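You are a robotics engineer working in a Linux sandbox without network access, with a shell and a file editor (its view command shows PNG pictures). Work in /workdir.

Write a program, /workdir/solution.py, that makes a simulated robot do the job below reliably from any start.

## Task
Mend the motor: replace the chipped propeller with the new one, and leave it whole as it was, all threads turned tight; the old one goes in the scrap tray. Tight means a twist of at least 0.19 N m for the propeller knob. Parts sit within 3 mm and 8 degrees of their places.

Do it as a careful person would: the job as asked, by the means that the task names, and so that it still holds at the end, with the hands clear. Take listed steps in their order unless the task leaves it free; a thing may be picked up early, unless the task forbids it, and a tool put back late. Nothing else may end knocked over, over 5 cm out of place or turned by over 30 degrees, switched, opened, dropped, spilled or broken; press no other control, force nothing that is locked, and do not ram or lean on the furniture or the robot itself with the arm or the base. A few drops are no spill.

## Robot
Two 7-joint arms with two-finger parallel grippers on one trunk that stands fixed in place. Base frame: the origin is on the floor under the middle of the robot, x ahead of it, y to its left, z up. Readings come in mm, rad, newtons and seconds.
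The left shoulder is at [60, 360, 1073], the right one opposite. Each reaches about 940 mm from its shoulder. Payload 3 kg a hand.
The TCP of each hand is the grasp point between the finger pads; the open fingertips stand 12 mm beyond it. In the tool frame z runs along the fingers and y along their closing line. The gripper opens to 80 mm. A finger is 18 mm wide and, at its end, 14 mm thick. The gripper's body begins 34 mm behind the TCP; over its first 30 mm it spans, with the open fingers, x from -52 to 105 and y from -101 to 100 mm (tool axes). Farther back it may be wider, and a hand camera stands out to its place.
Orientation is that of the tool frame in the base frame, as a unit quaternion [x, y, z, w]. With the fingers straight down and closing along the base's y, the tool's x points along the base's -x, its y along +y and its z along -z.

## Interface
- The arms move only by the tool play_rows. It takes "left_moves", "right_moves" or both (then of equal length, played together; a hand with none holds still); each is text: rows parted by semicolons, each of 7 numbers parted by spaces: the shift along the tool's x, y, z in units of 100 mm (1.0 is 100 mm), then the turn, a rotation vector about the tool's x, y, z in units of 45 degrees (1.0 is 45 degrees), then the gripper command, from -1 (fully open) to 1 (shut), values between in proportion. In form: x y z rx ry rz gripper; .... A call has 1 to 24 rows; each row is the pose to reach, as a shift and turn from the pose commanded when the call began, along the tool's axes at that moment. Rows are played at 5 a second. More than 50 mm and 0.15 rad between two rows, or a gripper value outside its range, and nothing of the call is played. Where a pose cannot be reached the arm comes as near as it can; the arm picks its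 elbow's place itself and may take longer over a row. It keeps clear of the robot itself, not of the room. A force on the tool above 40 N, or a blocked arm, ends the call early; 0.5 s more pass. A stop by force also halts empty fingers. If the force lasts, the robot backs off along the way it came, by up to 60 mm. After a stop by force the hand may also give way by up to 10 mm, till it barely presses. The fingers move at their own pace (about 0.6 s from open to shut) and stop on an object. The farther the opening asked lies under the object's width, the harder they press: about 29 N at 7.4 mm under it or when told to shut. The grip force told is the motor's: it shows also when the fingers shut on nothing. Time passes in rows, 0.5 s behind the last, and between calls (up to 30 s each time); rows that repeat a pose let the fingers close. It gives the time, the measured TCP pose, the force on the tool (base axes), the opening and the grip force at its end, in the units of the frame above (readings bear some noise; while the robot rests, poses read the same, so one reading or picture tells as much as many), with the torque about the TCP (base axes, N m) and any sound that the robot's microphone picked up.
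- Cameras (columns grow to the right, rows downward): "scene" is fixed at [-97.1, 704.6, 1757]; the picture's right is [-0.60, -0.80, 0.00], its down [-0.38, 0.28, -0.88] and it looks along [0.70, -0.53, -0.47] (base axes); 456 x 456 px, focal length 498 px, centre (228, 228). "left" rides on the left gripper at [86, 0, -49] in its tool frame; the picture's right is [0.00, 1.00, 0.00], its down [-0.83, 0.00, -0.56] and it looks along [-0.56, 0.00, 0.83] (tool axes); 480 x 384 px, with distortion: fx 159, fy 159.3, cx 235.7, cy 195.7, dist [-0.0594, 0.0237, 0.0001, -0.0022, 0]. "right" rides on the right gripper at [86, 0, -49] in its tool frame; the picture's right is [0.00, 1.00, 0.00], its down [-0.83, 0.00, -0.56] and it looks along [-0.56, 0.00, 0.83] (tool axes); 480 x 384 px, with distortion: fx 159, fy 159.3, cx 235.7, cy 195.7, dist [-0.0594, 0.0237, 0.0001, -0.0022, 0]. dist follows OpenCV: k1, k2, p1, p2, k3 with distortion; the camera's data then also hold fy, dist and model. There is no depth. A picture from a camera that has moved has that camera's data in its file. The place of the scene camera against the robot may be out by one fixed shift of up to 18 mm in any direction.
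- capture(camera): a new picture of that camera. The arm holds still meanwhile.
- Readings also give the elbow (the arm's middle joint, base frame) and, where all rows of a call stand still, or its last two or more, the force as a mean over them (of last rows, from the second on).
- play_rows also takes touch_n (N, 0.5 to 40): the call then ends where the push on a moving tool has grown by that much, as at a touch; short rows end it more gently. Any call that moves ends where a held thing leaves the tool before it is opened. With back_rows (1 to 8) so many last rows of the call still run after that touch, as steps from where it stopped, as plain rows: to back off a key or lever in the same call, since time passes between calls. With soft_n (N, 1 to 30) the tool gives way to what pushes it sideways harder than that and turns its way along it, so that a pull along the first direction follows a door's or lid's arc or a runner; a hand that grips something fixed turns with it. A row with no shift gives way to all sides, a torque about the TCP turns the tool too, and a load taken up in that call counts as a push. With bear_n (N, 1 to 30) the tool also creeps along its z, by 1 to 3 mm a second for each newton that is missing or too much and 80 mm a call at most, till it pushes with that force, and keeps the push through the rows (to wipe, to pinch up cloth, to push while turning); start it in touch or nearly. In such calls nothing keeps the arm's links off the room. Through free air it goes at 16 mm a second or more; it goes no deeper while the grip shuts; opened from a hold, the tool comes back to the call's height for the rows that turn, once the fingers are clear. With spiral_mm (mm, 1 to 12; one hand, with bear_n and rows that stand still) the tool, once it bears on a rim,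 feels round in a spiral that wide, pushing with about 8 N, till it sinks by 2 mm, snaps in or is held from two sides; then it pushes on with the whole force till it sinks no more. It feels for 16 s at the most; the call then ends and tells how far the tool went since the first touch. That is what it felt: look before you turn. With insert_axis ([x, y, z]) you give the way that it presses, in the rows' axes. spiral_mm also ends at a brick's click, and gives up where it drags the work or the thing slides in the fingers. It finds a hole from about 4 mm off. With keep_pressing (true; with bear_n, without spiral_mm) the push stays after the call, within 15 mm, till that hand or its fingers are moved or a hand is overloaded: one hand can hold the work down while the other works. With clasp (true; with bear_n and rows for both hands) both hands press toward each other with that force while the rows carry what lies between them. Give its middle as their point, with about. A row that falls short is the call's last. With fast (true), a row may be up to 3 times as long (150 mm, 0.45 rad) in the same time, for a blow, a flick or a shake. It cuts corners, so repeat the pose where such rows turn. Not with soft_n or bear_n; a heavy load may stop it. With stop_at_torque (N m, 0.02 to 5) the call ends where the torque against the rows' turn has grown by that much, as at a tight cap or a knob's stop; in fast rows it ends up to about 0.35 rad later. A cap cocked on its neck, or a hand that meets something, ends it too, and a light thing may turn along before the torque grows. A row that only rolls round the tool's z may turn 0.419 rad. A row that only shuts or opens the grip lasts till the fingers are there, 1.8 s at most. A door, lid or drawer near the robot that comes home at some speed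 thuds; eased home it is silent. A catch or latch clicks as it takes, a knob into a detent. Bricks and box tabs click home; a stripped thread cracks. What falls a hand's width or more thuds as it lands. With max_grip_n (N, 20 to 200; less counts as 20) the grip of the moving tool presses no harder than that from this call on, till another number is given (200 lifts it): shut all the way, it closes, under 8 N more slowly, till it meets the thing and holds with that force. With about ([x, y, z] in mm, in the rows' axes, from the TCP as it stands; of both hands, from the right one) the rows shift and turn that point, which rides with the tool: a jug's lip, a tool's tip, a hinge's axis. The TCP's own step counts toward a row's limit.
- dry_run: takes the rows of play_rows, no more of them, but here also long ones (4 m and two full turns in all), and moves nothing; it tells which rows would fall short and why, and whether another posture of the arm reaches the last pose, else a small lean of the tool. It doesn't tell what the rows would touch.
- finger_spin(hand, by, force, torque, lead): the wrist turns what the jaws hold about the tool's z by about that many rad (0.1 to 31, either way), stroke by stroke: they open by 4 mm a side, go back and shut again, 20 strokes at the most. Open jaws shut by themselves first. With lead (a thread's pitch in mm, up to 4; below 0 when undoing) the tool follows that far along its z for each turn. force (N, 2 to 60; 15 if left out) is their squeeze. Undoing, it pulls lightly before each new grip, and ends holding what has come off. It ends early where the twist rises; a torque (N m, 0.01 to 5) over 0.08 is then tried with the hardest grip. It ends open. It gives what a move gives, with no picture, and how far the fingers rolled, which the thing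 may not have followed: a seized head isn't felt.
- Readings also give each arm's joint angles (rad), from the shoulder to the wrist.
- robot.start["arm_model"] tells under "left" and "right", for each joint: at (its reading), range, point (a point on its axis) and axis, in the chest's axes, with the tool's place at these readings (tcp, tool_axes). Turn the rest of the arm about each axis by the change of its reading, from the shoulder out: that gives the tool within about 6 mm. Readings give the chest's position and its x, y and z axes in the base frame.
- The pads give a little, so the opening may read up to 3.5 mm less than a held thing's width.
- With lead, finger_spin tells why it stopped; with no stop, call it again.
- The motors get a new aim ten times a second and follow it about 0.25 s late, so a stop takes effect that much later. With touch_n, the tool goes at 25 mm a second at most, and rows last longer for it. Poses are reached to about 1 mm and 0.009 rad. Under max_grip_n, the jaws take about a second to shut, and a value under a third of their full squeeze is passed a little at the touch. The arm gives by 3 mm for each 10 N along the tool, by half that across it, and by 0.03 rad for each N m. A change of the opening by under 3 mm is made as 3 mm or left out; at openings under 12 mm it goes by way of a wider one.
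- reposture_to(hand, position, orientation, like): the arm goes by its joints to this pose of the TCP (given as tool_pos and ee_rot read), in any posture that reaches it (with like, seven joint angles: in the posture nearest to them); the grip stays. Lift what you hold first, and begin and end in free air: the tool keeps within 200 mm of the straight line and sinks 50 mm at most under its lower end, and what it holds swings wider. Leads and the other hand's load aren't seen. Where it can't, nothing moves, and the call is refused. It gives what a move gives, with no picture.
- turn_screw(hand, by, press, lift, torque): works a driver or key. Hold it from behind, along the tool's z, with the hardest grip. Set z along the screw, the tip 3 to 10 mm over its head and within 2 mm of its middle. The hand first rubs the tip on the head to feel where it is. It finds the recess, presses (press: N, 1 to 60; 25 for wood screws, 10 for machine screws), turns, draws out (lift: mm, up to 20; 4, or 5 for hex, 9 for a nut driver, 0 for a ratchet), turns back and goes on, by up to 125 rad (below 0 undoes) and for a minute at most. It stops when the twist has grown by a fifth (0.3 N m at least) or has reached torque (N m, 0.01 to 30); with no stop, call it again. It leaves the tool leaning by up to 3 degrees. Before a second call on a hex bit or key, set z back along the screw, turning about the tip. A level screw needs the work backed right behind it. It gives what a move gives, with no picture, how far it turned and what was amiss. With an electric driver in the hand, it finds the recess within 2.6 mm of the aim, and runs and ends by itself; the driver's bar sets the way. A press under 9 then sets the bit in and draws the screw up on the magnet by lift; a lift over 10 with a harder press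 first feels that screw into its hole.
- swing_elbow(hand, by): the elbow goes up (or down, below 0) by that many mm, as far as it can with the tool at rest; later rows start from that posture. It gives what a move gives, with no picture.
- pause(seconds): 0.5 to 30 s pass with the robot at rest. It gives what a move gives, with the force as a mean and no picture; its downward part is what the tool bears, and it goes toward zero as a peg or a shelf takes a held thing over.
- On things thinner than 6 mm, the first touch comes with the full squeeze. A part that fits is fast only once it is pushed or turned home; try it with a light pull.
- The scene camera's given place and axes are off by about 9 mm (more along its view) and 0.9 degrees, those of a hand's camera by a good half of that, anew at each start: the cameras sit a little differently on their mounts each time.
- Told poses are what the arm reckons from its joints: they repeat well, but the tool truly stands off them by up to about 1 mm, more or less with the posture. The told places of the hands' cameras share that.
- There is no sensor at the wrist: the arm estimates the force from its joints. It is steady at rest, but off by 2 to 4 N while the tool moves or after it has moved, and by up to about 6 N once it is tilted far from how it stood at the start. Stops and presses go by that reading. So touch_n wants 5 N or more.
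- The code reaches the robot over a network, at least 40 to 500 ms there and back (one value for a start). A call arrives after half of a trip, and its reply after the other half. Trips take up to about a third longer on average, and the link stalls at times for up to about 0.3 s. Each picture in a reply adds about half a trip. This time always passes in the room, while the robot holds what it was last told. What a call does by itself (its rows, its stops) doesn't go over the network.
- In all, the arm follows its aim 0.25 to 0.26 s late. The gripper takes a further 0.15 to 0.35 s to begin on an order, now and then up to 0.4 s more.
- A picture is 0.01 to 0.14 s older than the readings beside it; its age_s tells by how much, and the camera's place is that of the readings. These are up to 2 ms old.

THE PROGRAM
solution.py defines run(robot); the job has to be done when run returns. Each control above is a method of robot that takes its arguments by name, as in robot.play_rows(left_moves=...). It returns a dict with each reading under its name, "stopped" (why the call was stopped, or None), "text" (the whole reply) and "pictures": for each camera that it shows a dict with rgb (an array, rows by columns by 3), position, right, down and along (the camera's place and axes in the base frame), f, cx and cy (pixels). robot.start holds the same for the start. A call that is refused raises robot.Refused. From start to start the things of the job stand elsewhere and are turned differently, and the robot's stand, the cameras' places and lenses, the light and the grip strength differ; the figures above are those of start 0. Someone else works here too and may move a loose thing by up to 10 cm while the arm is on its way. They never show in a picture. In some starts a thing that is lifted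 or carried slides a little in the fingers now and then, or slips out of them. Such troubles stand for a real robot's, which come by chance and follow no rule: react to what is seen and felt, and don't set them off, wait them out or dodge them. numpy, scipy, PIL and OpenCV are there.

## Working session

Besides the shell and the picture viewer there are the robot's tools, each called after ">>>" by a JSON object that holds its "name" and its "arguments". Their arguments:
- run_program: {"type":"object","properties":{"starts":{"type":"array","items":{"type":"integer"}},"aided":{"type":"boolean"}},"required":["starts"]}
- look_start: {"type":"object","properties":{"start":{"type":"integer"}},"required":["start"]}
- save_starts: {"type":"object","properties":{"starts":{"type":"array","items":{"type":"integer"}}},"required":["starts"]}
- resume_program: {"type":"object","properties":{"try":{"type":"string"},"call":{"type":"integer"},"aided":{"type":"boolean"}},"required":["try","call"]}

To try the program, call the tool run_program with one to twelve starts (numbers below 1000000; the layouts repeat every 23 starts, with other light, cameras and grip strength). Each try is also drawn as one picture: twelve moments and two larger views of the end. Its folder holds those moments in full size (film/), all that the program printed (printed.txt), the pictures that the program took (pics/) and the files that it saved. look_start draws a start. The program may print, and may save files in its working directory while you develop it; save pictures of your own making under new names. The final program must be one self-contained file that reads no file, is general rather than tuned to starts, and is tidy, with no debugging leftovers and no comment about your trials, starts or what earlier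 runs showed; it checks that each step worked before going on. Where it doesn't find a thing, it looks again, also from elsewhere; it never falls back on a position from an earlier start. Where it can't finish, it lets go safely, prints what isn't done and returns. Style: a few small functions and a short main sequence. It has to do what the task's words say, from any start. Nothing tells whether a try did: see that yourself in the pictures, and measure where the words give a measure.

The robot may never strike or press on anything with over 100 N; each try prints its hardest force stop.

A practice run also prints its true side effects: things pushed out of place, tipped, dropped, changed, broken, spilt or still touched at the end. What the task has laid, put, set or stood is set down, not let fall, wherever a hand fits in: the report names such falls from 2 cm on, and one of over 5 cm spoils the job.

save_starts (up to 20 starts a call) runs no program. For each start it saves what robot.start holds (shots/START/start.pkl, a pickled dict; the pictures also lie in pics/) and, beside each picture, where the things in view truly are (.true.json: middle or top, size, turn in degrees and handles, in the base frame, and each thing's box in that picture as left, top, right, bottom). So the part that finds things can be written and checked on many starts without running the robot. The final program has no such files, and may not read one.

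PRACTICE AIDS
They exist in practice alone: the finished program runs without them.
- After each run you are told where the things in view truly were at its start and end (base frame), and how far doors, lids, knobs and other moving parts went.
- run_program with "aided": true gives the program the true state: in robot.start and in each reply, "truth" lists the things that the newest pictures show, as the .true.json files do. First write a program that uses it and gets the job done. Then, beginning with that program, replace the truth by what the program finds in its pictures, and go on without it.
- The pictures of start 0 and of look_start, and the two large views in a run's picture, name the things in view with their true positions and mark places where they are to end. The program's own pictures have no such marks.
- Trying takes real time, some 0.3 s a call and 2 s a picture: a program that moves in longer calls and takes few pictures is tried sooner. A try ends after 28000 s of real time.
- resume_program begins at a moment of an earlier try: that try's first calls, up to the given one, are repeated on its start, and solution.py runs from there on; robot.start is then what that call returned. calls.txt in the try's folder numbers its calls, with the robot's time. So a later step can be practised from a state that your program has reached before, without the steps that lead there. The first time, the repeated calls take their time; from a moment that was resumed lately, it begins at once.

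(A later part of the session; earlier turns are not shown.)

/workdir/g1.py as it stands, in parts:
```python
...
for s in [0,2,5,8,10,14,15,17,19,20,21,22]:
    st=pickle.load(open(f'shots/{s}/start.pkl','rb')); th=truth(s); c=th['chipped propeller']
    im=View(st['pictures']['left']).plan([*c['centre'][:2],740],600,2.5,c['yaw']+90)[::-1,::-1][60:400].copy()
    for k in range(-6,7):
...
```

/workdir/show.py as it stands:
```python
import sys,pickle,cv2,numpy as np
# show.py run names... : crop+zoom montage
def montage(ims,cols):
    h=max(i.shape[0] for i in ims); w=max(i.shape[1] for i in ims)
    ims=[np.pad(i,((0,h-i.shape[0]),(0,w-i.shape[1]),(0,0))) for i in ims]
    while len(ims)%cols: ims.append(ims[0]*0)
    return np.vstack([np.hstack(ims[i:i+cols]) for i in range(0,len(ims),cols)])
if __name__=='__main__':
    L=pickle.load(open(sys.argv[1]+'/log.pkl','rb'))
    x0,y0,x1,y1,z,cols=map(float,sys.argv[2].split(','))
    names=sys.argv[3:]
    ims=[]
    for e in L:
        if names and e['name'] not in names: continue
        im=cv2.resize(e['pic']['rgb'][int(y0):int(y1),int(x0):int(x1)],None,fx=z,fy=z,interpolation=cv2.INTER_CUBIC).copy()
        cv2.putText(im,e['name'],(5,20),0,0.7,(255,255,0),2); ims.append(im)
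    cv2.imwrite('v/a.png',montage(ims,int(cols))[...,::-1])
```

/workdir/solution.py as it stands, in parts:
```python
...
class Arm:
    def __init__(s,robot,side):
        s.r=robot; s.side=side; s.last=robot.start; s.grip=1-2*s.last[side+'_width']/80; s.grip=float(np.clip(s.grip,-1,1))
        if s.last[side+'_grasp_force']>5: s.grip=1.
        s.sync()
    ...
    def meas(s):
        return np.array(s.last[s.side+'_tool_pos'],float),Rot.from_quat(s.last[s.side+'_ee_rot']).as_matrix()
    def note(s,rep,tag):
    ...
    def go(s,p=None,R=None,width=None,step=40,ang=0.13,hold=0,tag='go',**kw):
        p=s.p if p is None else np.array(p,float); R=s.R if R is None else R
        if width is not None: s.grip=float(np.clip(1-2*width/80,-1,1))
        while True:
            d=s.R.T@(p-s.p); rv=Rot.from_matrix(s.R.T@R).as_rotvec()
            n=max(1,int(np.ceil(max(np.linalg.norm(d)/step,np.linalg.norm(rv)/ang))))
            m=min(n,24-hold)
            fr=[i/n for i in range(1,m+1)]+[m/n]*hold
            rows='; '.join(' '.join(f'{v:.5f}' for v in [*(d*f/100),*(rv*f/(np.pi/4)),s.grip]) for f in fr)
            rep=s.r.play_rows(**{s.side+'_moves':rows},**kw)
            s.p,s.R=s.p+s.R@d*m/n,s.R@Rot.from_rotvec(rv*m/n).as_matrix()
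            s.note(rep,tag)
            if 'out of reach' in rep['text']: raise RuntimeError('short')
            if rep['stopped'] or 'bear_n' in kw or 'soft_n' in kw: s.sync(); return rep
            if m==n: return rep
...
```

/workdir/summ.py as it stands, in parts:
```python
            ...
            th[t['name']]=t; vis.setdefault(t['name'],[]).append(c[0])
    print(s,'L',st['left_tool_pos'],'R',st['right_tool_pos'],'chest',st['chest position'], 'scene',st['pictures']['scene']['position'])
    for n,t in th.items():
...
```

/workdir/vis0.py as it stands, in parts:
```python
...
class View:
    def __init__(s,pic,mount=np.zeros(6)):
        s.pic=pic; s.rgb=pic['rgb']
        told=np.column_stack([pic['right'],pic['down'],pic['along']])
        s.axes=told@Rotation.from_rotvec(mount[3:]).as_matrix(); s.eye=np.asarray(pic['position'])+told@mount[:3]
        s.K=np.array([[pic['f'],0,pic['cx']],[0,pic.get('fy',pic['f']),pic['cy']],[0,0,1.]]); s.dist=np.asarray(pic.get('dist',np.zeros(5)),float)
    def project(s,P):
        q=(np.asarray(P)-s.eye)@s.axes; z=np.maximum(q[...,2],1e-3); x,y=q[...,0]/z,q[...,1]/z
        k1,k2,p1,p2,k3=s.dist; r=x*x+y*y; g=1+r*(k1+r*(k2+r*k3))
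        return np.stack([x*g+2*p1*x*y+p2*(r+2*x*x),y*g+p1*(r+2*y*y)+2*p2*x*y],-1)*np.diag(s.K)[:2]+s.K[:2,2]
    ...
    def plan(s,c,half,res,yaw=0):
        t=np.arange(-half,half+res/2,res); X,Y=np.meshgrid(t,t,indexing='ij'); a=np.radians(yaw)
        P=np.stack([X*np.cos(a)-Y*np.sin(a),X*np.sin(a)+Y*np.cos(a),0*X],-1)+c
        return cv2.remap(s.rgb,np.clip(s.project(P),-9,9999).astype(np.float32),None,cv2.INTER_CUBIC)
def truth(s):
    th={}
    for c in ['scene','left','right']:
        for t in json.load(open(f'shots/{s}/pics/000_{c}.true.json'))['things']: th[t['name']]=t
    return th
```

View /workdir/v/a.png

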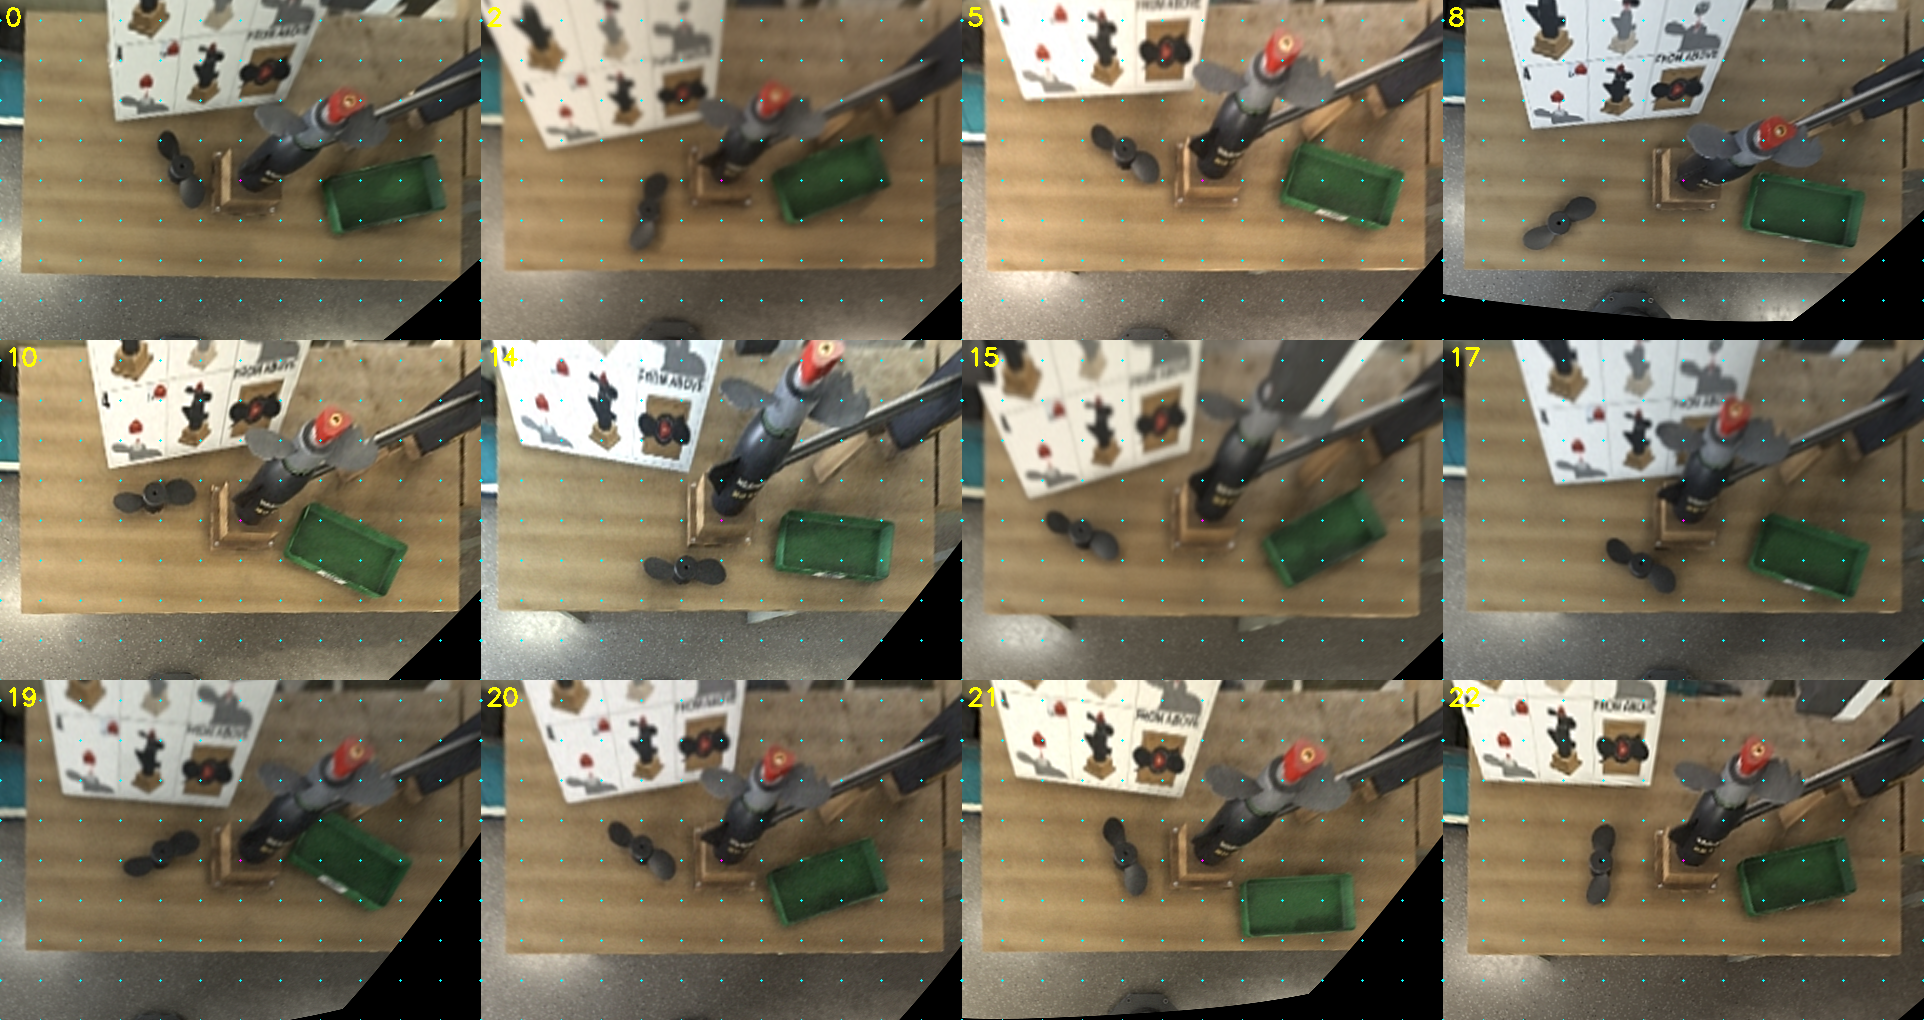

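```bash
cd /workdir
cat > g2.py <<'E'
from vis0 import *
L={e['name']:e for e in pickle.load(open('runs/003_start8/log.pkl','rb'))}
M={e['name']:e for e in pickle.load(open('runs/006_start8/log.pkl','rb'))}
ims=[]
def vert(pic,c,yaw,name):
    v=View(pic); u,z=np.meshgrid(np.arange(200,-700,-1.5),np.arange(1080,720,-1.5)); a=np.radians(yaw)
    P=np.stack([c[0]+u*np.cos(a),c[1]+u*np.sin(a),z],-1)
    im=cv2.remap(v.rgb,v.project(P).astype(np.float32),None,cv2.INTER_CUBIC)
    for uu in range(-700,201,50):
        for zz in range(750,1080,50): cv2.circle(im,(int((200-uu)/1.5),int((1080-zz)/1.5)),1,(0,255,255) if uu and zz!=900 else (255,0,255),-1)
    cv2.putText(im,name,(5,25),0,0.6,(255,255,0),2); ims.append(im)
for s in [4,5,6]:
    st=pickle.load(open(f'shots/{s}/start.pkl','rb')); c=truth(s)['chipped propeller']
    vert(st['pictures']['scene'],c['centre'],c['yaw']+90+120,f'scene {s}')
for n,e in [('f',L['f']),('o',M['o']),('a',L['a'])]: vert(e['pic'],[676,90],6+120,n)
cv2.imwrite('v/a.png',montage(ims,3)[...,::-1])
E
python3 g2.py
```

```text
(no output)
```

View /workdir/v/a.png

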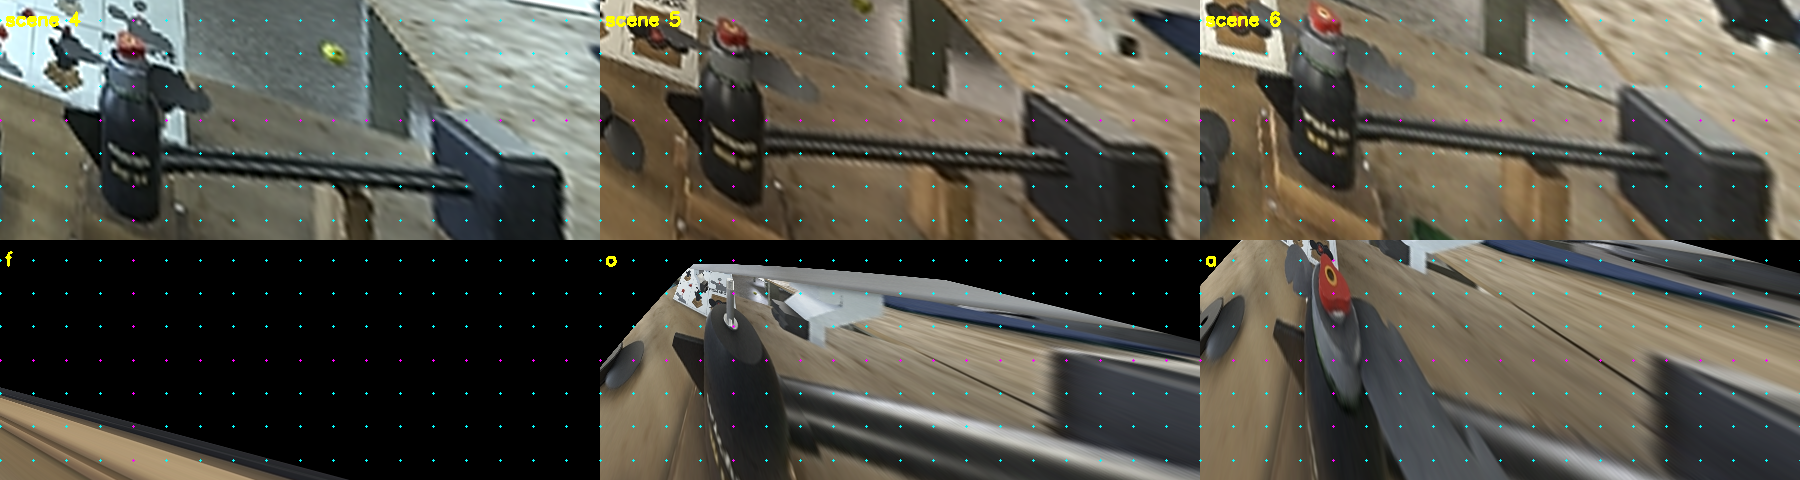

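```bash
cd /workdir
cat > g3.py <<'E'
from vis0 import *
def turn(a): return Rotation.from_euler('z',a,degrees=True).as_matrix()
def grid(half,res):
    t=np.arange(-round(half/res),round(half/res)+1)*res
    return t[:,None]+1j*t[None,:]
def sample(v,xy,z):
    P=np.stack([xy.real,xy.imag,np.full(xy.shape,z)],-1)
    return cv2.remap(v.rgb.astype(np.float32),np.clip(v.project(P),-9,9999).astype(np.float32),None,cv2.INTER_CUBIC)
def bore(v,xy,z,edges,search=12):
    res=0.2; G=grid(search+10,res); im=sample(v,xy+G,z)
    g=cv2.GaussianBlur(np.log(np.maximum(im[...,1],0)+20),(0,0),2)
    gx,gy=np.gradient(g,res); n=np.sqrt(np.hypot(gx,gy)+0.02); gx/=n; gy/=n
    K=grid(10,res); r=abs(K)+1e-6
    ker=sum(s*np.exp(-((r-r0)/0.5)**2)/r for r0,s in edges); ker=ker/abs(ker).sum()*K/r
    S=cv2.filter2D(gx,-1,ker.real)+cv2.filter2D(gy,-1,ker.imag); S[abs(G)>search]=-1
    i=np.unravel_index(S.argmax(),S.shape)
    return xy+G[i],S[i],im,i
L={e['name']:e for e in pickle.load(open('runs/003_start8/log.pkl','rb'))}
N={e['name']:e for e in pickle.load(open('runs/004_start8/log.pkl','rb'))}
M={e['name']:e for e in pickle.load(open('runs/006_start8/log.pkl','rb'))}
Q={e['name']:e for e in pickle.load(open('runs/008_start8/log.pkl','rb'))}
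KN=[(4.9,1),(8,-1)]; BO=[(5.1,1)]
obs=[]
for e in [L[k] for k in 'abcde']+[N['a']]:
    v=View(e['pic']); p,s,im,i=bore(v,676+90j,1030,KN); obs.append((e['pic'],v.project([p.real,p.imag,1030]))); print(np.round(p,1),s)
def res(x): return np.r_[np.concatenate([View(p,x[2:]).project([*x[:2],1030])-u for p,u in obs])/0.4,x[2:5]/5,x[5:]/0.01]
r=least_squares(res,np.r_[676,90,np.zeros(6)]); print(r.x[:5],np.degrees(r.x[5:]),r.fun*.4); mt=r.x[2:]
ims=[]
for e,n,ed,dz in [(L['b'],'knob',KN,8),(N['b'],'knob',KN,8),(M['c'],'knob',KN,8),(M['a'],'knob',KN,8),(M['h'],'washer',BO,5),(M['g'],'washer',BO,5),(M['l'],'chipped',BO,20),(M['m'],'chipped',BO,20),(L['f'],'new',BO,20),(L['g'],'new',BO,20),(Q['b'],'new',BO,20),(Q['c'],'new',BO,20)]:
    T=e.get('truth') or e['rep']['truth']; t=[t for t in T if n in t['name']][0]['centre']
    v=View(e['pic'],mt); p,s,im,i=bore(v,t[0]+1j*t[1],t[2]+dz,ed); print(n,t,np.round(p,1),round(s,2))
    im=np.clip(sample(v,p+grid(32,0.25),t[2]+dz),0,255).astype(np.uint8).copy()
    for rr in [5,8,15,21,25]:
        for a in range(0,360,30): cv2.circle(im,(int(round(128+4*rr*np.cos(np.radians(a)))),int(round(128+4*rr*np.sin(np.radians(a))))),1,(0,255,255),-1)
    ims.append(im)
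cv2.imwrite('v/a.png',montage(ims,6)[...,::-1])
E
python3 g3.py
```

```text
(672.4+94j) 0.53246903
(670+94.4j) 0.49255872
(672.6+94j) 0.27540043
(670+86.6j) 0.5095107
(680.8+96.6j) 0.4472701
(667+94.6j) 0.3379842
[676.75  90.29  -4.58   4.56  -2.39] [0.19 0.22 0.5 ] [ 0.03 -0.14  0.01  0.21  0.03  0.01  0.18  0.05  0.04 -0.17 -0.25  0.   -0.37  0.37 -0.19  0.13  0.15  0.35]
knob [677.0, 87.0, 1022.0] (676.6+90.4j) 0.62
knob [677.0, 87.0, 1022.0] (676.8+90.2j) 0.64
knob [560.0, 200.0, 748.0] (561+197j) 0.61
knob [673.0, 90.0, 1074.0] (676.4+90.4j) 0.69
washer [559.0, 110.0, 745.0] (559+109.8j) 0.74
washer [676.0, 90.0, 1052.0] (674.8+90.2j) 0.72
chipped [677.0, 90.0, 1065.0] (676.8+91j) 0.65
chipped [546.0, 14.0, 760.0] (546.4+14.2j) 0.83
new [536.0, 385.0, 760.0] (535.6+385.4j) 0.73
new [536.0, 385.0, 760.0] (535.4+385j) 0.78
new [536.0, 385.0, 760.0] (535+385.8j) 0.72
new [676.0, 90.0, 1045.0] (676.4+92.2j) 0.64
```

View /workdir/v/a.png

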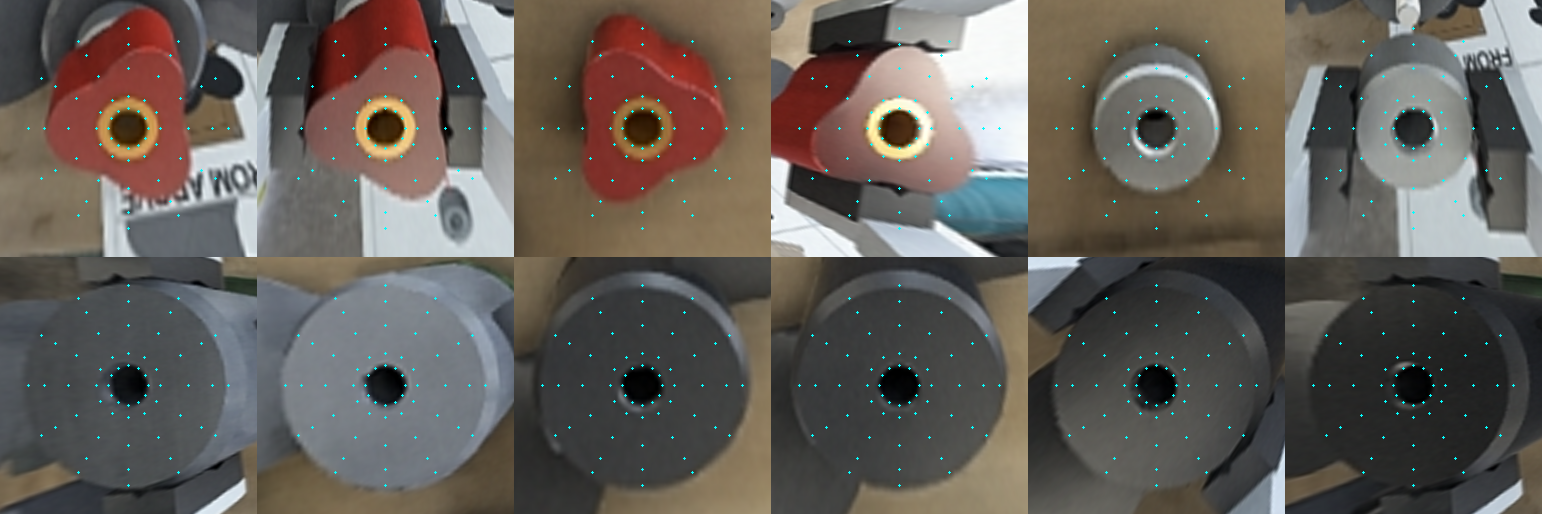

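```bash
cd /workdir
cat > g4.py <<'E'
from vis0 import *
def ch(c): c=np.log(np.asarray(c,float)+8); return np.array([c[0]-c[1],c[2]-c[1],np.exp(c[1])/100])
T={k:[] for k in ['wood','prop','tray','knob','floor','white']}
for s in range(23):
    st=pickle.load(open(f'shots/{s}/start.pkl','rb')); th=truth(s); c=th['chipped propeller']; m=np.array(c['centre'])
    for h in ['left','right']:
        v=View(st['pictures'][h]); med=lambda p,half: np.median(v.plan(p,half,2).reshape(-1,3),0)
        w=ch(med([m[0]-140,m[1],740],70))
        im=v.plan(th['new propeller']['centre'],40,2).reshape(-1,3); p=ch(np.median(im[np.argsort(im[:,0].astype(int)-im[:,2])[:300]],0))
        im=v.plan(th['propeller knob']['centre'],30,2).reshape(-1,3); k=ch(np.median(im[np.argsort(im[:,1].astype(int)-im[:,0])[:200]],0))
        t=ch(med(th['scrap tray']['top'],40)); f=ch(med([m[0]-330,m[1],740],50))
        im=v.plan([m[0]+300,m[1]+250,740],150,4).reshape(-1,3); wh=ch(np.median(im[np.argsort(-im[:,2].astype(int))[:1000]],0))
        rel=lambda a: np.r_[a[:2]-w[:2],a[2]/w[2]]
        T['wood'].append(w); T['prop'].append(rel(p)); T['tray'].append(rel(t)); T['knob'].append(rel(k)); T['floor'].append(rel(f)); T['white'].append(rel(wh))
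for k,a in T.items(): print(k,*np.percentile(a,[0,5,50,95,100],axis=0))
for run in ['003','006']:
  out=[]
  for e in pickle.load(open(f'runs/{run}_start8/log.pkl','rb')):
    l=np.log(cv2.blur(e['pic']['rgb'],(3,3)).astype(float)+8); u=l[...,0]-l[...,1]; v=l[...,2]-l[...,1]; k=(u>0)&(u<.5)&(v<-.15)&(u-v>.3)
    out.append(ch(np.median(e['pic']['rgb'][k],0)))
  print(np.array(out).T)
E
python3 g4.py
```

```text
wood [ 0.05 -0.39  0.83] [ 0.12 -0.36  1.01] [ 0.16 -0.31  1.24] [ 0.2  -0.24  1.48] [ 0.22 -0.24  1.66]
prop [-0.19  0.19  0.33] [-0.18  0.21  0.39] [-0.16  0.28  0.55] [-0.12  0.31  0.87] [-0.12  0.32  1.22]
tray [-0.59 -0.19  0.55] [-0.59 -0.14  0.56] [-0.54 -0.1   0.64] [-0.49 -0.04  0.78] [-0.47 -0.03  0.83]
knob [-0.12  0.03  0.39] [0.49 0.07 0.44] [0.59 0.13 0.64] [0.79 0.2  0.78] [0.83 0.25 0.95]
floor [-0.16  0.17  0.65] [-0.14  0.19  0.69] [-0.12  0.21  0.87] [-0.11  0.23  1.16] [-0.1   0.24  1.33]
white [-0.21  0.23  1.58] [-0.2   0.24  1.68] [-0.16  0.28  2.04] [-0.13  0.31  2.33] [-0.11  0.35  2.92]
[[ 0.13  0.13  0.14  0.13  0.13  0.13  0.12]
 [-0.25 -0.25 -0.28 -0.22 -0.24 -0.24 -0.24]
 [ 1.17  1.2   1.07  1.15  1.21  1.35  1.4 ]]
[[ 0.13  0.14  0.14  0.13  0.13  0.12  0.13  0.13  0.13  0.12  0.12  0.13  0.14  0.14  0.12  0.13]
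 [-0.23 -0.26 -0.26 -0.26 -0.24 -0.25 -0.25 -0.25 -0.24 -0.24 -0.24 -0.24 -0.25 -0.24 -0.25 -0.25]
 [ 1.14  1.3   1.27  1.19  1.21  1.17  1.14  1.34  1.25  1.25  1.22  1.27  1.22  1.09  1.1   1.24]]
```

```bash
cd /workdir
cat > g5.py <<'E'
exec(open('g3.py').read().split("ims=[]")[0])
ims=[]
for e,c,yaw,z in [(L['f'],535.6+385.3j,134,760),(L['g'],535.6+385.3j,134,760),(L['a'],676.5+90.2j,-84,983),(L['b'],676.5+90.2j,-84,983),(L['e'],676.5+90.2j,-84,983),(L['c'],676.5+90.2j,-84,983)]:
    G=grid(110,0.4)[175:-175]
    im=np.clip(sample(View(e['pic'],mt),c+G*np.exp(1j*np.radians(yaw-90)),z),0,255).astype(np.uint8).copy()
    for a in range(-100,101,10):
        for b in range(-40,41,10): cv2.circle(im,(int(275+a/.4),int(100+b/.4)),1,(0,255,255) if a%50 and b else (255,0,255),-1)
    ims.append(im)
cv2.imwrite('v/a.png',montage(ims,3)[...,::-1])
E
python3 g5.py >/dev/null
```

```text
(no output)
```

View /workdir/v/a.png

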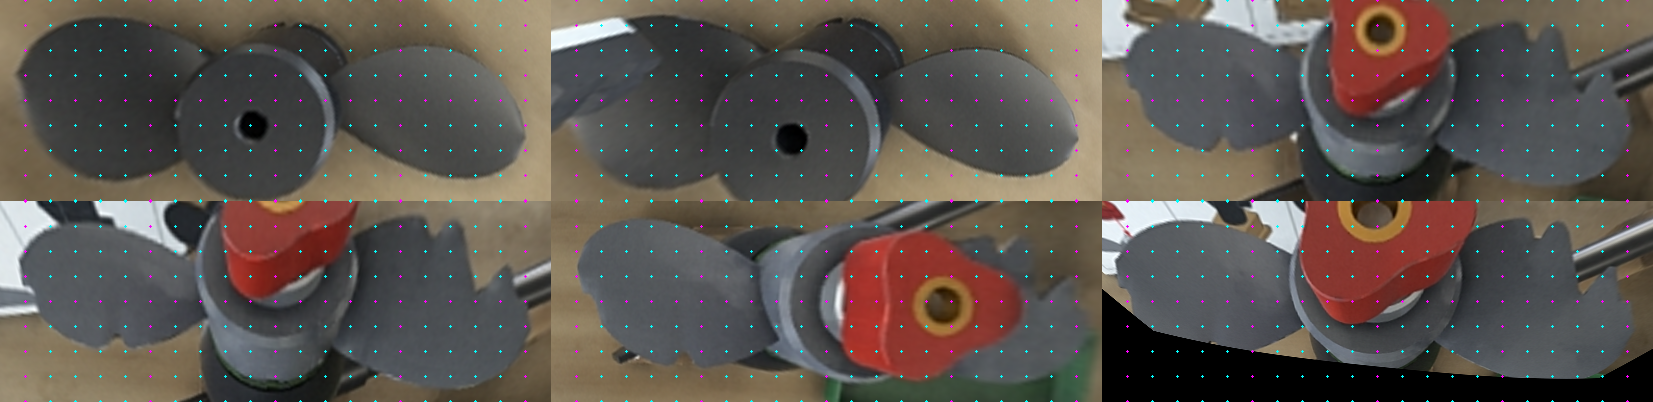

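```bash
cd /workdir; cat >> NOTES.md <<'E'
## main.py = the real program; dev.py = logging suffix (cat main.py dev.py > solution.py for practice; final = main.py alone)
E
cat > main.py <<'E'
"""Mend the motor: knob and washer off, propellers swapped, washer on, knob turned tight.

The hand nearer to the motor does the work on it. A propeller whose place that hand can't reach
passes to or from the other hand by way of the bench. The fingers always point straight down, so a
pose is (place, height, yaw), a place being a complex number x + iy in the base frame. At yaw 0 the
hand's camera is on the robot's side and the jaws close along y. Units: mm, degrees, N and N m.
"""
from dataclasses import dataclass

import cv2
import numpy as np
from scipy.optimize import least_squares
from scipy.spatial.transform import Rotation

SHAFT_TIP = 287      # over the bench
OVERHEAD = 340       # height over the bench at which a loaded hand clears everything
TWIST = 0.35         # tightening twist: the 0.19 asked, and room for the reading's error
WOOD, GREY, GREEN, RED, UNSEEN = range(5)
HUES = np.array([0.16 - 0.31j, -0.03j, -0.38 - 0.41j, 0.6 - 0.16j])  # log(R/G) + i log(B/G)


class Mishap(Exception):
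    """A step went wrong and may be tried again."""


class Stuck(Exception):
    """The job can't go on."""


# ---------------------------------------------------------------- shapes

def turn(degrees):
    return np.exp(1j * np.radians(degrees))


def grid(half, cell):
    ticks = np.arange(-round(half / cell), round(half / cell) + 1) * cell
    return ticks[:, None] + 1j * ticks


def line(start, end, step, swing=7.5):
    """Poses from start (left out) to end, no more than step and swing apart."""
    way = [b - a for a, b in zip(start, end)]
    count = int(max(np.hypot(abs(way[0]), way[1]) / step, abs(way[2]) / swing)) + 1
    return [tuple(a + w * i / count for a, w in zip(start, way)) for i in range(1, count + 1)]


def placed(solids, at, z, yaw):
    """Solids are upright cylinders (place, radius, foot, top); this moves them to a pose."""
    return [(at + p * turn(yaw), r, z + foot, z + top) for p, r, foot, top in solids]


MOTOR = ([(0, 45, 0, 222), (0, 22, 222, 292), (310 * turn(-65), 36, 0, 112), (530 * turn(-65), 80, 0, 210)]
         + [(50 * turn(a), 38, 0, 62) for a in range(45, 360, 90)]                              # block
         + [(64 * turn(a), 44, 0, 20) for a in range(45, 360, 90)]                              # its foot
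         + [(d * turn(115), 10, foot, 196) for d, foot in ((55, 85), (75, 115), (93, 145))]     # fin
         + [(d * turn(-65), 20, 105, 145) for d in range(60, 480, 25)])                         # tube
GRIPPER = ([(1j * y, 32 - abs(y) / 8, 34, 100) for y in np.linspace(-82, 82, 7)]
           + [(-86, 22, 30, 85), (-50, 20, 45, 110), (0, 48, 95, 290), (60, 30, 100, 150)])
WRIST = [(-88, 58, 150, 270), (-88 + 75j, 55, 150, 270), (-170 + 60j, 62, 165, 330)]            # right arm


@dataclass(eq=False)
class Thing:
    name: str
    colour: int
    outline: callable       # whether a place, in the thing's own axes, lies within it
    solids: list
    radius: float
    height: float
    period: float           # it looks the same after this turn
    grips: tuple = ()       # (TCP's place, tool's yaw, drawback) in its own axes
    width: float = 0        # between the jaws
    hold: float = 0         # TCP over its foot
    seat: float = 0         # its foot over the bench when it is on the shaft
    bore: tuple = ((5, 1),)  # circles round its hole: radius, and 1 if brighter outside
    chamfer: float = 0.7    # their depth under its top
    on_shaft: bool = False
    at: complex = None
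    yaw: float = 0


def propeller(name, on_shaft):
    def outline(p):
        q = p * np.where(p.real < 0, -1, 1) * turn(4) - 61
        return (abs(p) < 28) | (np.hypot(q.real / 40, q.imag / 29) < 1)
    solids = [(0, 28, 0, 40)] + [(d * turn(-4), 31, 6, 35) for d in (-70, -52, 52, 70)]
    grips = [(0, side + skew, abs(skew) / 3) for side in (0, 180) for skew in (0, -12, 12, -25, 25)]
    return Thing(name, GREY, outline, solids, 102, 40, 180, grips, 54, 35, 223, on_shaft=on_shaft)


def knob():
    grips = [(3 * turn(lobe), lobe + side, 0) for lobe in (0, 120, 240) for side in (-90, 90)]
    return Thing("knob", RED, lambda p: abs(p) < 18 + 3 * np.cos(3 * np.angle(p)), [(0, 21, 0, 16)],
                 21, 16, 120, grips, 35.5, 13.5, 274, ((4.6, 1), (7.7, -1)), 0, on_shaft=True)


def washer():
    grips = [(0, yaw, 0) for yaw in range(0, 360, 30)]
    return Thing("washer", GREY, lambda p: abs(p) < 16, [(0, 16, 0, 10)],
                 16, 10, 30, grips, 30.7, 13.5, 263, on_shaft=True)


def tray():
    rim = ([complex(x, y) for x in range(-126, 127, 18) for y in (-66, 66)]
           + [complex(x, y) for x in (-126, 126) for y in range(-48, 49, 16)])
    return Thing("scrap tray", GREEN, lambda p: (abs(p.real) < 130) & (abs(p.imag) < 70),
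                 [(p, 6, 0, 28) for p in rim], 148, 28, 180)


# ---------------------------------------------------------------- seeing

def project(picture, mount, at, z):
    """Pixels of points, with the camera's told place and axes corrected by mount."""
    told = np.column_stack([picture["right"], picture["down"], picture["along"]])
    points = np.stack(np.broadcast_arrays(np.real(at), np.imag(at), z), -1)
    local = ((points - picture["position"]) @ told - mount[:3]) @ Rotation.from_rotvec(mount[3:]).as_matrix()
    x, y = (local[..., i] / np.maximum(local[..., 2], 1) for i in (0, 1))
    k1, k2, p1, p2, k3 = picture.get("dist", np.zeros(5))
    r = x * x + y * y
    gain = 1 + r * (k1 + r * (k2 + r * k3)) + 2 * (p1 * y + p2 * x)
    return np.stack([(x * gain + p2 * r) * picture["f"] + picture["cx"],
                     (y * gain + p1 * r) * picture.get("fy", picture["f"]) + picture["cy"]], -1)


class Photo:
    """A hand camera's picture, its pixels sorted by hue, with the bench's wood as the reference."""

    def __init__(self, picture, mount, loaded):
        self.picture, self.mount = picture, mount
        light = np.log(cv2.blur(np.float32(picture["rgb"]), (3, 3)) + 8)
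        hue = light[..., 0] - light[..., 1] + 1j * (light[..., 2] - light[..., 1])
        for _ in range(3):
            self.colours = np.uint8(abs(hue[..., None] - HUES).argmin(-1))
            wood = self.colours == WOOD
            if wood.mean() > 0.03:
                hue += HUES[WOOD] - complex(np.median(hue[wood].real), np.median(hue[wood].imag))
        level = np.median(light[..., 1][wood]) if wood.any() else np.inf
        row, column = np.indices(wood.shape)
        aside = abs(column - picture["cx"])
        self.colours[(row > 305) | (row > 230) & (aside > 48) | loaded & (aside < 85)] = UNSEEN
        self.white = np.uint8((self.colours == GREY) & (light[..., 1] > level + 0.3))

    def plan(self, layer, area, z, smooth=cv2.INTER_NEAREST):
        """A layer of the picture, laid out over an area of the level plane at z."""
        pixels = np.float32(np.clip(project(self.picture, self.mount, area, z), -9, 9999))
        return cv2.remap(layer, pixels, None, smooth, borderValue=UNSEEN)


def spread(mask, cells):
    return cv2.distanceTransform(np.uint8(~mask), cv2.DIST_L2, 5) <= cells


def match_outline(photos, thing, near, z, span, cell, yaws, others=()):
    """Where the thing's outline fits best within span of near: (score up to 1, place, yaw)."""
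    area = near + grid(span + thing.radius + 12, cell)
    colours = np.array([photo.plan(photo.colours, area, z) for photo in photos])
    same, wood, unseen = (np.float32((colours == c).mean(0)) for c in (thing.colour, WOOD, UNSEEN))
    barred = np.any([abs(area - near) > span] + [abs(area - at) < 25 for at in others], 0)

    def mean(layer, mask):
        kernel = np.float32(mask / mask.sum())
        return cv2.filter2D(layer, -1, kernel) / np.maximum(1 - cv2.filter2D(unseen, -1, kernel), 0.3) ** 0.5

    fits = []
    for yaw in yaws:
        shape = thing.outline(grid(thing.radius + 12, cell) / turn(yaw))
        score = (mean(2 * same - 1 + unseen, shape) + mean(wood - same, spread(shape, 11 / cell) & ~shape)) / 2
        score[barred] = -1
        fits.append((score.max(), area.flat[score.argmax()], yaw))
    return max(fits, key=lambda fit: fit[0])


def match_bore(photo, part, near, z, span=9):
    """Where the circles round the part's hole fit best, its top being at z: (score, place)."""
    cell = 0.2
    area, patch = near + grid(span + 10, cell), grid(10, cell) + 1e-6
    green = photo.plan(np.float32(photo.picture["rgb"][..., 1]), area, z - part.chamfer, cv2.INTER_CUBIC)
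    slope = np.array(np.gradient(cv2.GaussianBlur(np.log(np.maximum(green, 0) + 20), (0, 0), 2), cell))
    slope /= np.sqrt(np.hypot(*slope) + 0.02)
    rings = sum(sign * np.exp(-4 * (abs(patch) - radius) ** 2) for radius, sign in part.bore) / abs(patch)
    kernel = rings / abs(rings).sum() * patch / abs(patch)
    score = cv2.filter2D(slope[0], -1, kernel.real) + cv2.filter2D(slope[1], -1, kernel.imag)
    score[abs(area - near) > span] = -1
    return score.max(), area.flat[score.argmax()]


# ---------------------------------------------------------------- moving

def tool_axes(yaw):
    return Rotation.from_euler("yz", [180, yaw], degrees=True)


class Hand:
    def __init__(self, robot, side):
        self.robot, self.side, self.reply = robot, side, robot.start
        self.sign = 1 if side == "left" else -1
        self.shoulder = complex(*robot.start["arm_model"][side]["point"][0][:2])
        self.opening = 80
        self.aim = self.pose        # as commanded: the rows count from here
        self.mount = np.zeros(6)    # how the camera sits off its told place and axes
        self.sights = []            # (photo, pixel of the knob's middle), to work that out from
        self.load = None
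        self.offset, self.twist = 0, 0  # the load's place and yaw in the hand

    def read(self, name):
        return self.reply[f"{self.side}_{name}"]

    @property
    def pose(self):
        x, y, z = self.read("tool_pos")
        ahead = Rotation.from_quat(self.read("ee_rot")).apply([-1, 0, 0])
        return complex(x, y), z, self.unwrap(np.degrees(np.arctan2(ahead[1], ahead[0])), complex(x, y))

    def bearing(self, at):
        return np.degrees(np.angle(at - self.shoulder))

    def easy_yaw(self, at):
        """The middle of the wrist's range, which spans a good 150 degrees either way."""
        return self.bearing(at) - 45 * self.sign

    def unwrap(self, yaw, at):
        return (yaw - self.easy_yaw(at) + 180) % 360 - 180 + self.easy_yaw(at)

    def yaws(self, at, first, period):
        """Those of the yaws first + k * period that the wrist allows, the easiest first."""
        offsets = self.unwrap(first + np.arange(0, 360, period), at) - self.easy_yaw(at)
        return [self.easy_yaw(at) + offset for offset in sorted(offsets, key=abs) if abs(offset) < 145]

    def nearest(self, at, z):
        """The nearest place to at that the arm reaches at this height."""
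        reach = np.sqrt(712 ** 2 - (z + 207 - self.reply["chest position"][2]) ** 2) + 88
        return self.shoulder + (at - self.shoulder) * min(1, reach / abs(at - self.shoulder))

    def holds(self, part):
        return -4 < self.read("width") - part.width < 6 and self.read("grasp_force") > 8

    def check_load(self):
        if self.load and not self.holds(self.load):
            part, self.load = self.load, None
            raise Mishap(f"the {part.name} slipped out of the fingers")

    def play(self, rows, **options):
        """Play rows (shift in mm, turn in degrees, in the tool's axes); whether they were stopped."""
        text = "; ".join(" ".join(f"{value:.5f}" for value in (*np.divide(row[:3], 100), *np.divide(row[3:], 45),
                                                               1 - self.opening / 40)) for row in rows)
        self.reply = self.robot.play_rows(**{f"{self.side}_moves": text}, **options)
        self.aim = self.pose
        self.check_load()
        return bool(self.reply["stopped"])

    def push(self, pose, step, **options):
        """Aim along a line to a pose, which a thing may keep the tool from; whether it was stopped."""
        poses = line(self.aim, pose, step)
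        for first in range(0, len(poses), 22):
            part, (at, z, yaw) = poses[first:first + 22], self.aim
            back = (tool_axes(yaw) * self.lean()).inv()
            rows = [(*back.apply([(p - at).real, (p - at).imag, h - z]),
                     *(back * tool_axes(y)).as_rotvec(degrees=True)) for p, h, y in part]
            if self.play(rows, **options) or "out of reach" in self.reply["text"]:
                return True
            self.aim = part[-1]
        return False

    def lean(self):
        """How far the commanded tool is off the plumb: as read, unless it has just been set plumb."""
        if self.aim != self.pose:
            return Rotation.identity()
        return tool_axes(self.aim[2]).inv() * Rotation.from_quat(self.read("ee_rot"))

    def move(self, pose, step=18, within=1.5):
        """Go through free air to a pose, and make sure of being there."""
        for _ in range(4):
            self.push(pose, step)
            if self.reply["stopped"]:
                raise Mishap(f"the {self.side} hand was {self.reply['stopped']}")
            at, z, yaw = self.pose
            miss = max(abs(at - pose[0]), abs(z - pose[1]), abs(yaw - pose[2]))
            if miss < within:
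                return
            self.aim = self.pose
        if miss > 4:
            raise Mishap(f"the {self.side} hand fell {miss:.0f} mm short")

    def rise(self, z, step=18):
        at, now, yaw = self.pose
        if now < z - 2:
            self.move((self.nearest(at, z), z, yaw), step, within=3)

    def feel(self, z, force=7):
        """Go down towards z until something bears the hand; the height at which it stands."""
        at, _, yaw = self.aim
        for _ in range(4):
            before = self.pose[1]
            if not self.push((at, z, yaw), 3.5, touch_n=force) or self.pose[1] > before - 1 or self.pose[1] < z + 9:
                break
        return self.pose[1]

    def jaws(self, opening):
        if opening != self.opening:
            self.opening = opening
            self.play([np.zeros(6)] * 2)

    def grasp(self, part):
        self.jaws(0)
        if not self.holds(part):
            raise Mishap(f"the fingers missed the {part.name}")
        at, _, yaw = self.pose
        self.load, self.offset, self.twist = part, (part.at - at) / turn(yaw), part.yaw - yaw

    def release(self):
        """Open the jaws a little, note where the load stays, and draw the fingers up off it."""
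        part, self.load = self.load, None
        at, z, yaw = self.pose
        part.at, part.yaw = at + self.offset * turn(yaw), yaw + self.twist
        self.jaws(part.width + 16)
        self.rise(z + 40, 10)

    def roll(self, degrees, rows, **options):
        """Turn the load clockwise about its own axis; whether that was stopped."""
        return self.play([(0, 0, 0, 0, 0, degrees * i / rows) for i in range(1, rows + 1)],
                         about=[float(-self.offset.real), float(self.offset.imag), 0], **options)

    def spin(self, turns, **options):
        """Turn the knob on its 1 mm thread, stroke by stroke; why that stopped, if it did."""
        self.reply = self.robot.finger_spin(hand=self.side, by=2 * np.pi * turns, force=30,
                                            lead=float(np.sign(turns)), **options)
        self.aim = self.pose
        self.opening = 0 if self.read("grasp_force") > 8 else min(self.read("width"), 80)
        return self.reply["stopped"] or ""

    def look(self):
        picture = self.robot.capture(camera=self.side)["pictures"][self.side]
        return Photo(picture, self.mount, self.load is not None)


# ---------------------------------------------------------------- the work place

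class Bench:
    """The hands, and what is known of the bench and the things on it."""

    def __init__(self, robot):
        self.hands = self.worker, self.helper = Hand(robot, "left"), Hand(robot, "right")
        self.knob, self.washer, self.tray = knob(), washer(), tray()
        self.old, self.new = propeller("chipped propeller", True), propeller("new propeller", False)
        self.things = [self.knob, self.washer, self.old, self.new, self.tray]
        self.z = self.shaft = self.yaw = None   # the top's height, the motor's place and turn
        self.card = []                          # solids of the instruction card
        self.area = self.room = None            # places on the top, and the bare wood round each

    def foot(self, thing):
        return self.z + thing.seat * thing.on_shaft

    def reaches(self, hand, at):
        return abs(hand.nearest(at, self.z + 35) - at) < 0.1

    def clearance(self, hand, poses, rise=0, but=None):
        """For each pose, the gap between all else and the hand with its load, swept up by rise."""
        solids = placed(MOTOR, self.shaft, self.z, self.yaw) + self.card
        for thing in self.things:
            if thing.at is not None and thing not in (but, hand.load):
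                solids += placed(thing.solids, thing.at, self.foot(thing), thing.yaw)
        own = GRIPPER + [(side * 48j, 13, -12, 34) for side in (-1, 1)]
        if hand.load:
            own += placed(hand.load.solids, hand.offset, -hand.load.hold, hand.twist)
        wrist = [(complex(p.real, -hand.sign * p.imag), *size) for p, *size in WRIST]
        a = np.array([placed(own, *pose) + placed(wrist, *pose[:2], hand.bearing(pose[0])) for pose in poses])
        a, b = a.transpose(2, 0, 1)[..., None], np.array(solids).T
        gaps = [abs(a[0] - b[0]) - (a[1] + b[1]).real, (a[2] - b[3]).real, (b[2] - a[3]).real - rise]
        return np.max(gaps, 0).min((1, 2))


def way_up(bench, hand, pose):
    """The clearest way from a pose to the height overhead: aside if need be, then up."""
    at, z, yaw = pose
    top = max(z, bench.z + OVERHEAD)
    ways = []
    for shift in [0] + [far * turn(angle) for far in (30, 70) for angle in range(0, 360, 45)]:
        low, high = (hand.nearest(at + shift, z), z, yaw), (hand.nearest(at + shift, top), top, yaw)
        gaps = np.minimum(bench.clearance(hand, line(pose, low, 15) + line(low, high, 20)), 20)
        ways.append((gaps.min() + gaps.mean() - abs(shift) / 30, [low, high]))
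        if gaps.min() == 20:
            break
    return max(ways, key=lambda way: way[0])[1]


def travel(bench, hand, pose, within=1.5):
    """Go to a pose: straight if that is clear, else over the top of everything."""
    gaps = bench.clearance(hand, [hand.pose] + line(hand.pose, pose, 15))
    if gaps.min() < min(20, gaps[0] - 2, gaps[-1] - 2):
        way = way_up(bench, hand, hand.pose) + way_up(bench, hand, pose)[::-1]
    else:
        way = []
    for via in way + [pose]:
        step = 36 if min(via[1], hand.pose[1]) > bench.z + OVERHEAD - 5 else 18
        if via is pose or via != pose and max(abs(a - b) for a, b in zip(via, hand.pose)) > 3:
            hand.move(via, step, within if via is pose else 4)


def park(hand, z):
    """Take a hand up to z and out of the other's way."""
    at = hand.shoulder + 330 + 190j * hand.sign
    if abs(hand.pose[0] - at) > 20:
        hand.rise(z)
        hand.move((at, z + 90, 0), 36, within=4)


def call_up(bench, hand):
    for other in bench.hands:
        if other is not hand:
            park(other, bench.z + OVERHEAD)


# ---------------------------------------------------------------- finding things

def spot_motor(bench):
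    """Find the knob roughly, where the lines of sight of both hands to a red spot meet."""
    for ahead, aside, z in ((580, 0, 1235), (520, 120, 1290), (520, -120, 1290)):
        for hand in sorted(bench.hands, key=lambda hand: hand.sign * (hand.pose[0].imag - aside)):
            hand.move((complex(ahead, aside + 230 * hand.sign), z, 0), 36, within=4)
        photos = [hand.look() for hand in bench.hands]
        fits = [(*match_outline(photos, bench.knob, complex(ahead + 150, aside), height, 330, 3, [0]), height)
                for height in range(950, 1120, 8)]
        score, at, _, height = max(fits, key=lambda fit: fit[0])
        if score > 0.1:
            bench.shaft, bench.z = at, height - bench.knob.seat - bench.knob.height / 2
            bench.worker, bench.helper = sorted(bench.hands, key=lambda hand: abs(at - hand.shoulder))
            return
    raise Stuck("the motor's knob is not to be seen")


def knob_top(bench):
    return bench.z + bench.knob.seat + bench.knob.height


def sight_knob(bench, hand, views):
    """Note the pixel of the knob's brass ring from each view (height over it, turn of the wrist)."""
    part, top = bench.knob, knob_top(bench)
    for height, swing in views:
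        at = hand.nearest(bench.shaft, top + height)
        hand.move((at, top + height, hand.easy_yaw(at) + swing * hand.sign), 36, within=4)
        photo = hand.look()
        score, at = match_bore(photo, part, match_outline([photo], part, bench.shaft, top, 50, 1.5, [0])[1], top, 16)
        if score > 0.2:
            hand.sights.append((photo, project(photo.picture, hand.mount, at, top)))


def fit_camera(bench, hand, doubt):
    """Fit the camera's mount, and the ring's position within doubt, to the hand's sights of it."""
    if len(hand.sights) < 3:
        raise Stuck(f"the {hand.side} camera doesn't make out the knob")
    guess = np.r_[bench.shaft.real, bench.shaft.imag, knob_top(bench), np.zeros(6)]
    scale = np.r_[doubt, [4] * 3, [0.008] * 3]

    def misfit(steps):
        x, y, z, *mount = guess + steps * scale
        return np.concatenate([steps] + [(project(photo.picture, mount, complex(x, y), z) - pixel) / 0.4
                                         for photo, pixel in hand.sights])

    x, y, z, *hand.mount[:] = guess + least_squares(misfit, np.zeros(9), loss="soft_l1", f_scale=2).x * scale
    return complex(x, y), z - bench.knob.seat - bench.knob.height


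def measure_motor(bench):
    """Measure the shaft's place, its height (by touch) and the parts' turns; set both cameras true."""
    worker, helper = bench.worker, bench.helper
    park(worker, bench.z + OVERHEAD)
    sight_knob(bench, helper, [(110, 45), (70, 125), (70, -30), (100, -75), (70, -115)])
    park(helper, bench.z + OVERHEAD + 20)
    sight_knob(bench, worker, [(130, 45), (70, 135), (70, 45), (70, -45)])
    bench.shaft, bench.z = fit_camera(bench, worker, (20, 20, 20))
    worker.jaws(8)
    worker.move((bench.shaft, knob_top(bench) + 32, worker.pose[2]))
    touch = worker.feel(knob_top(bench) - 5) - 12
    if abs(touch - knob_top(bench)) > 12:
        raise Stuck("the knob isn't felt where it was seen")
    bench.z += touch - knob_top(bench)
    worker.rise(touch + 32)
    worker.jaws(80)
    sight_knob(bench, worker, [(32, -45), (32, -135), (32, 45), (32, 135)])
    bench.shaft = fit_camera(bench, worker, (20, 20, 0.1))[0]
    fit_camera(bench, helper, (1, 1, 1))
    photos = [photo for photo, _ in worker.sights]
    for part in (bench.knob, bench.washer, bench.old):
        part.at = bench.shaft
        part.yaw = match_outline(photos, part, part.at, bench.foot(part) + part.height / 2, 0, part.radius / 80,
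                                 np.arange(-part.period, 0))[2]
    bench.yaw = bench.old.yaw + 90


def locate(bench, photo, thing, near, span):
    """Look for a thing lying on the bench within span of near, and note its pose; whether it is there."""
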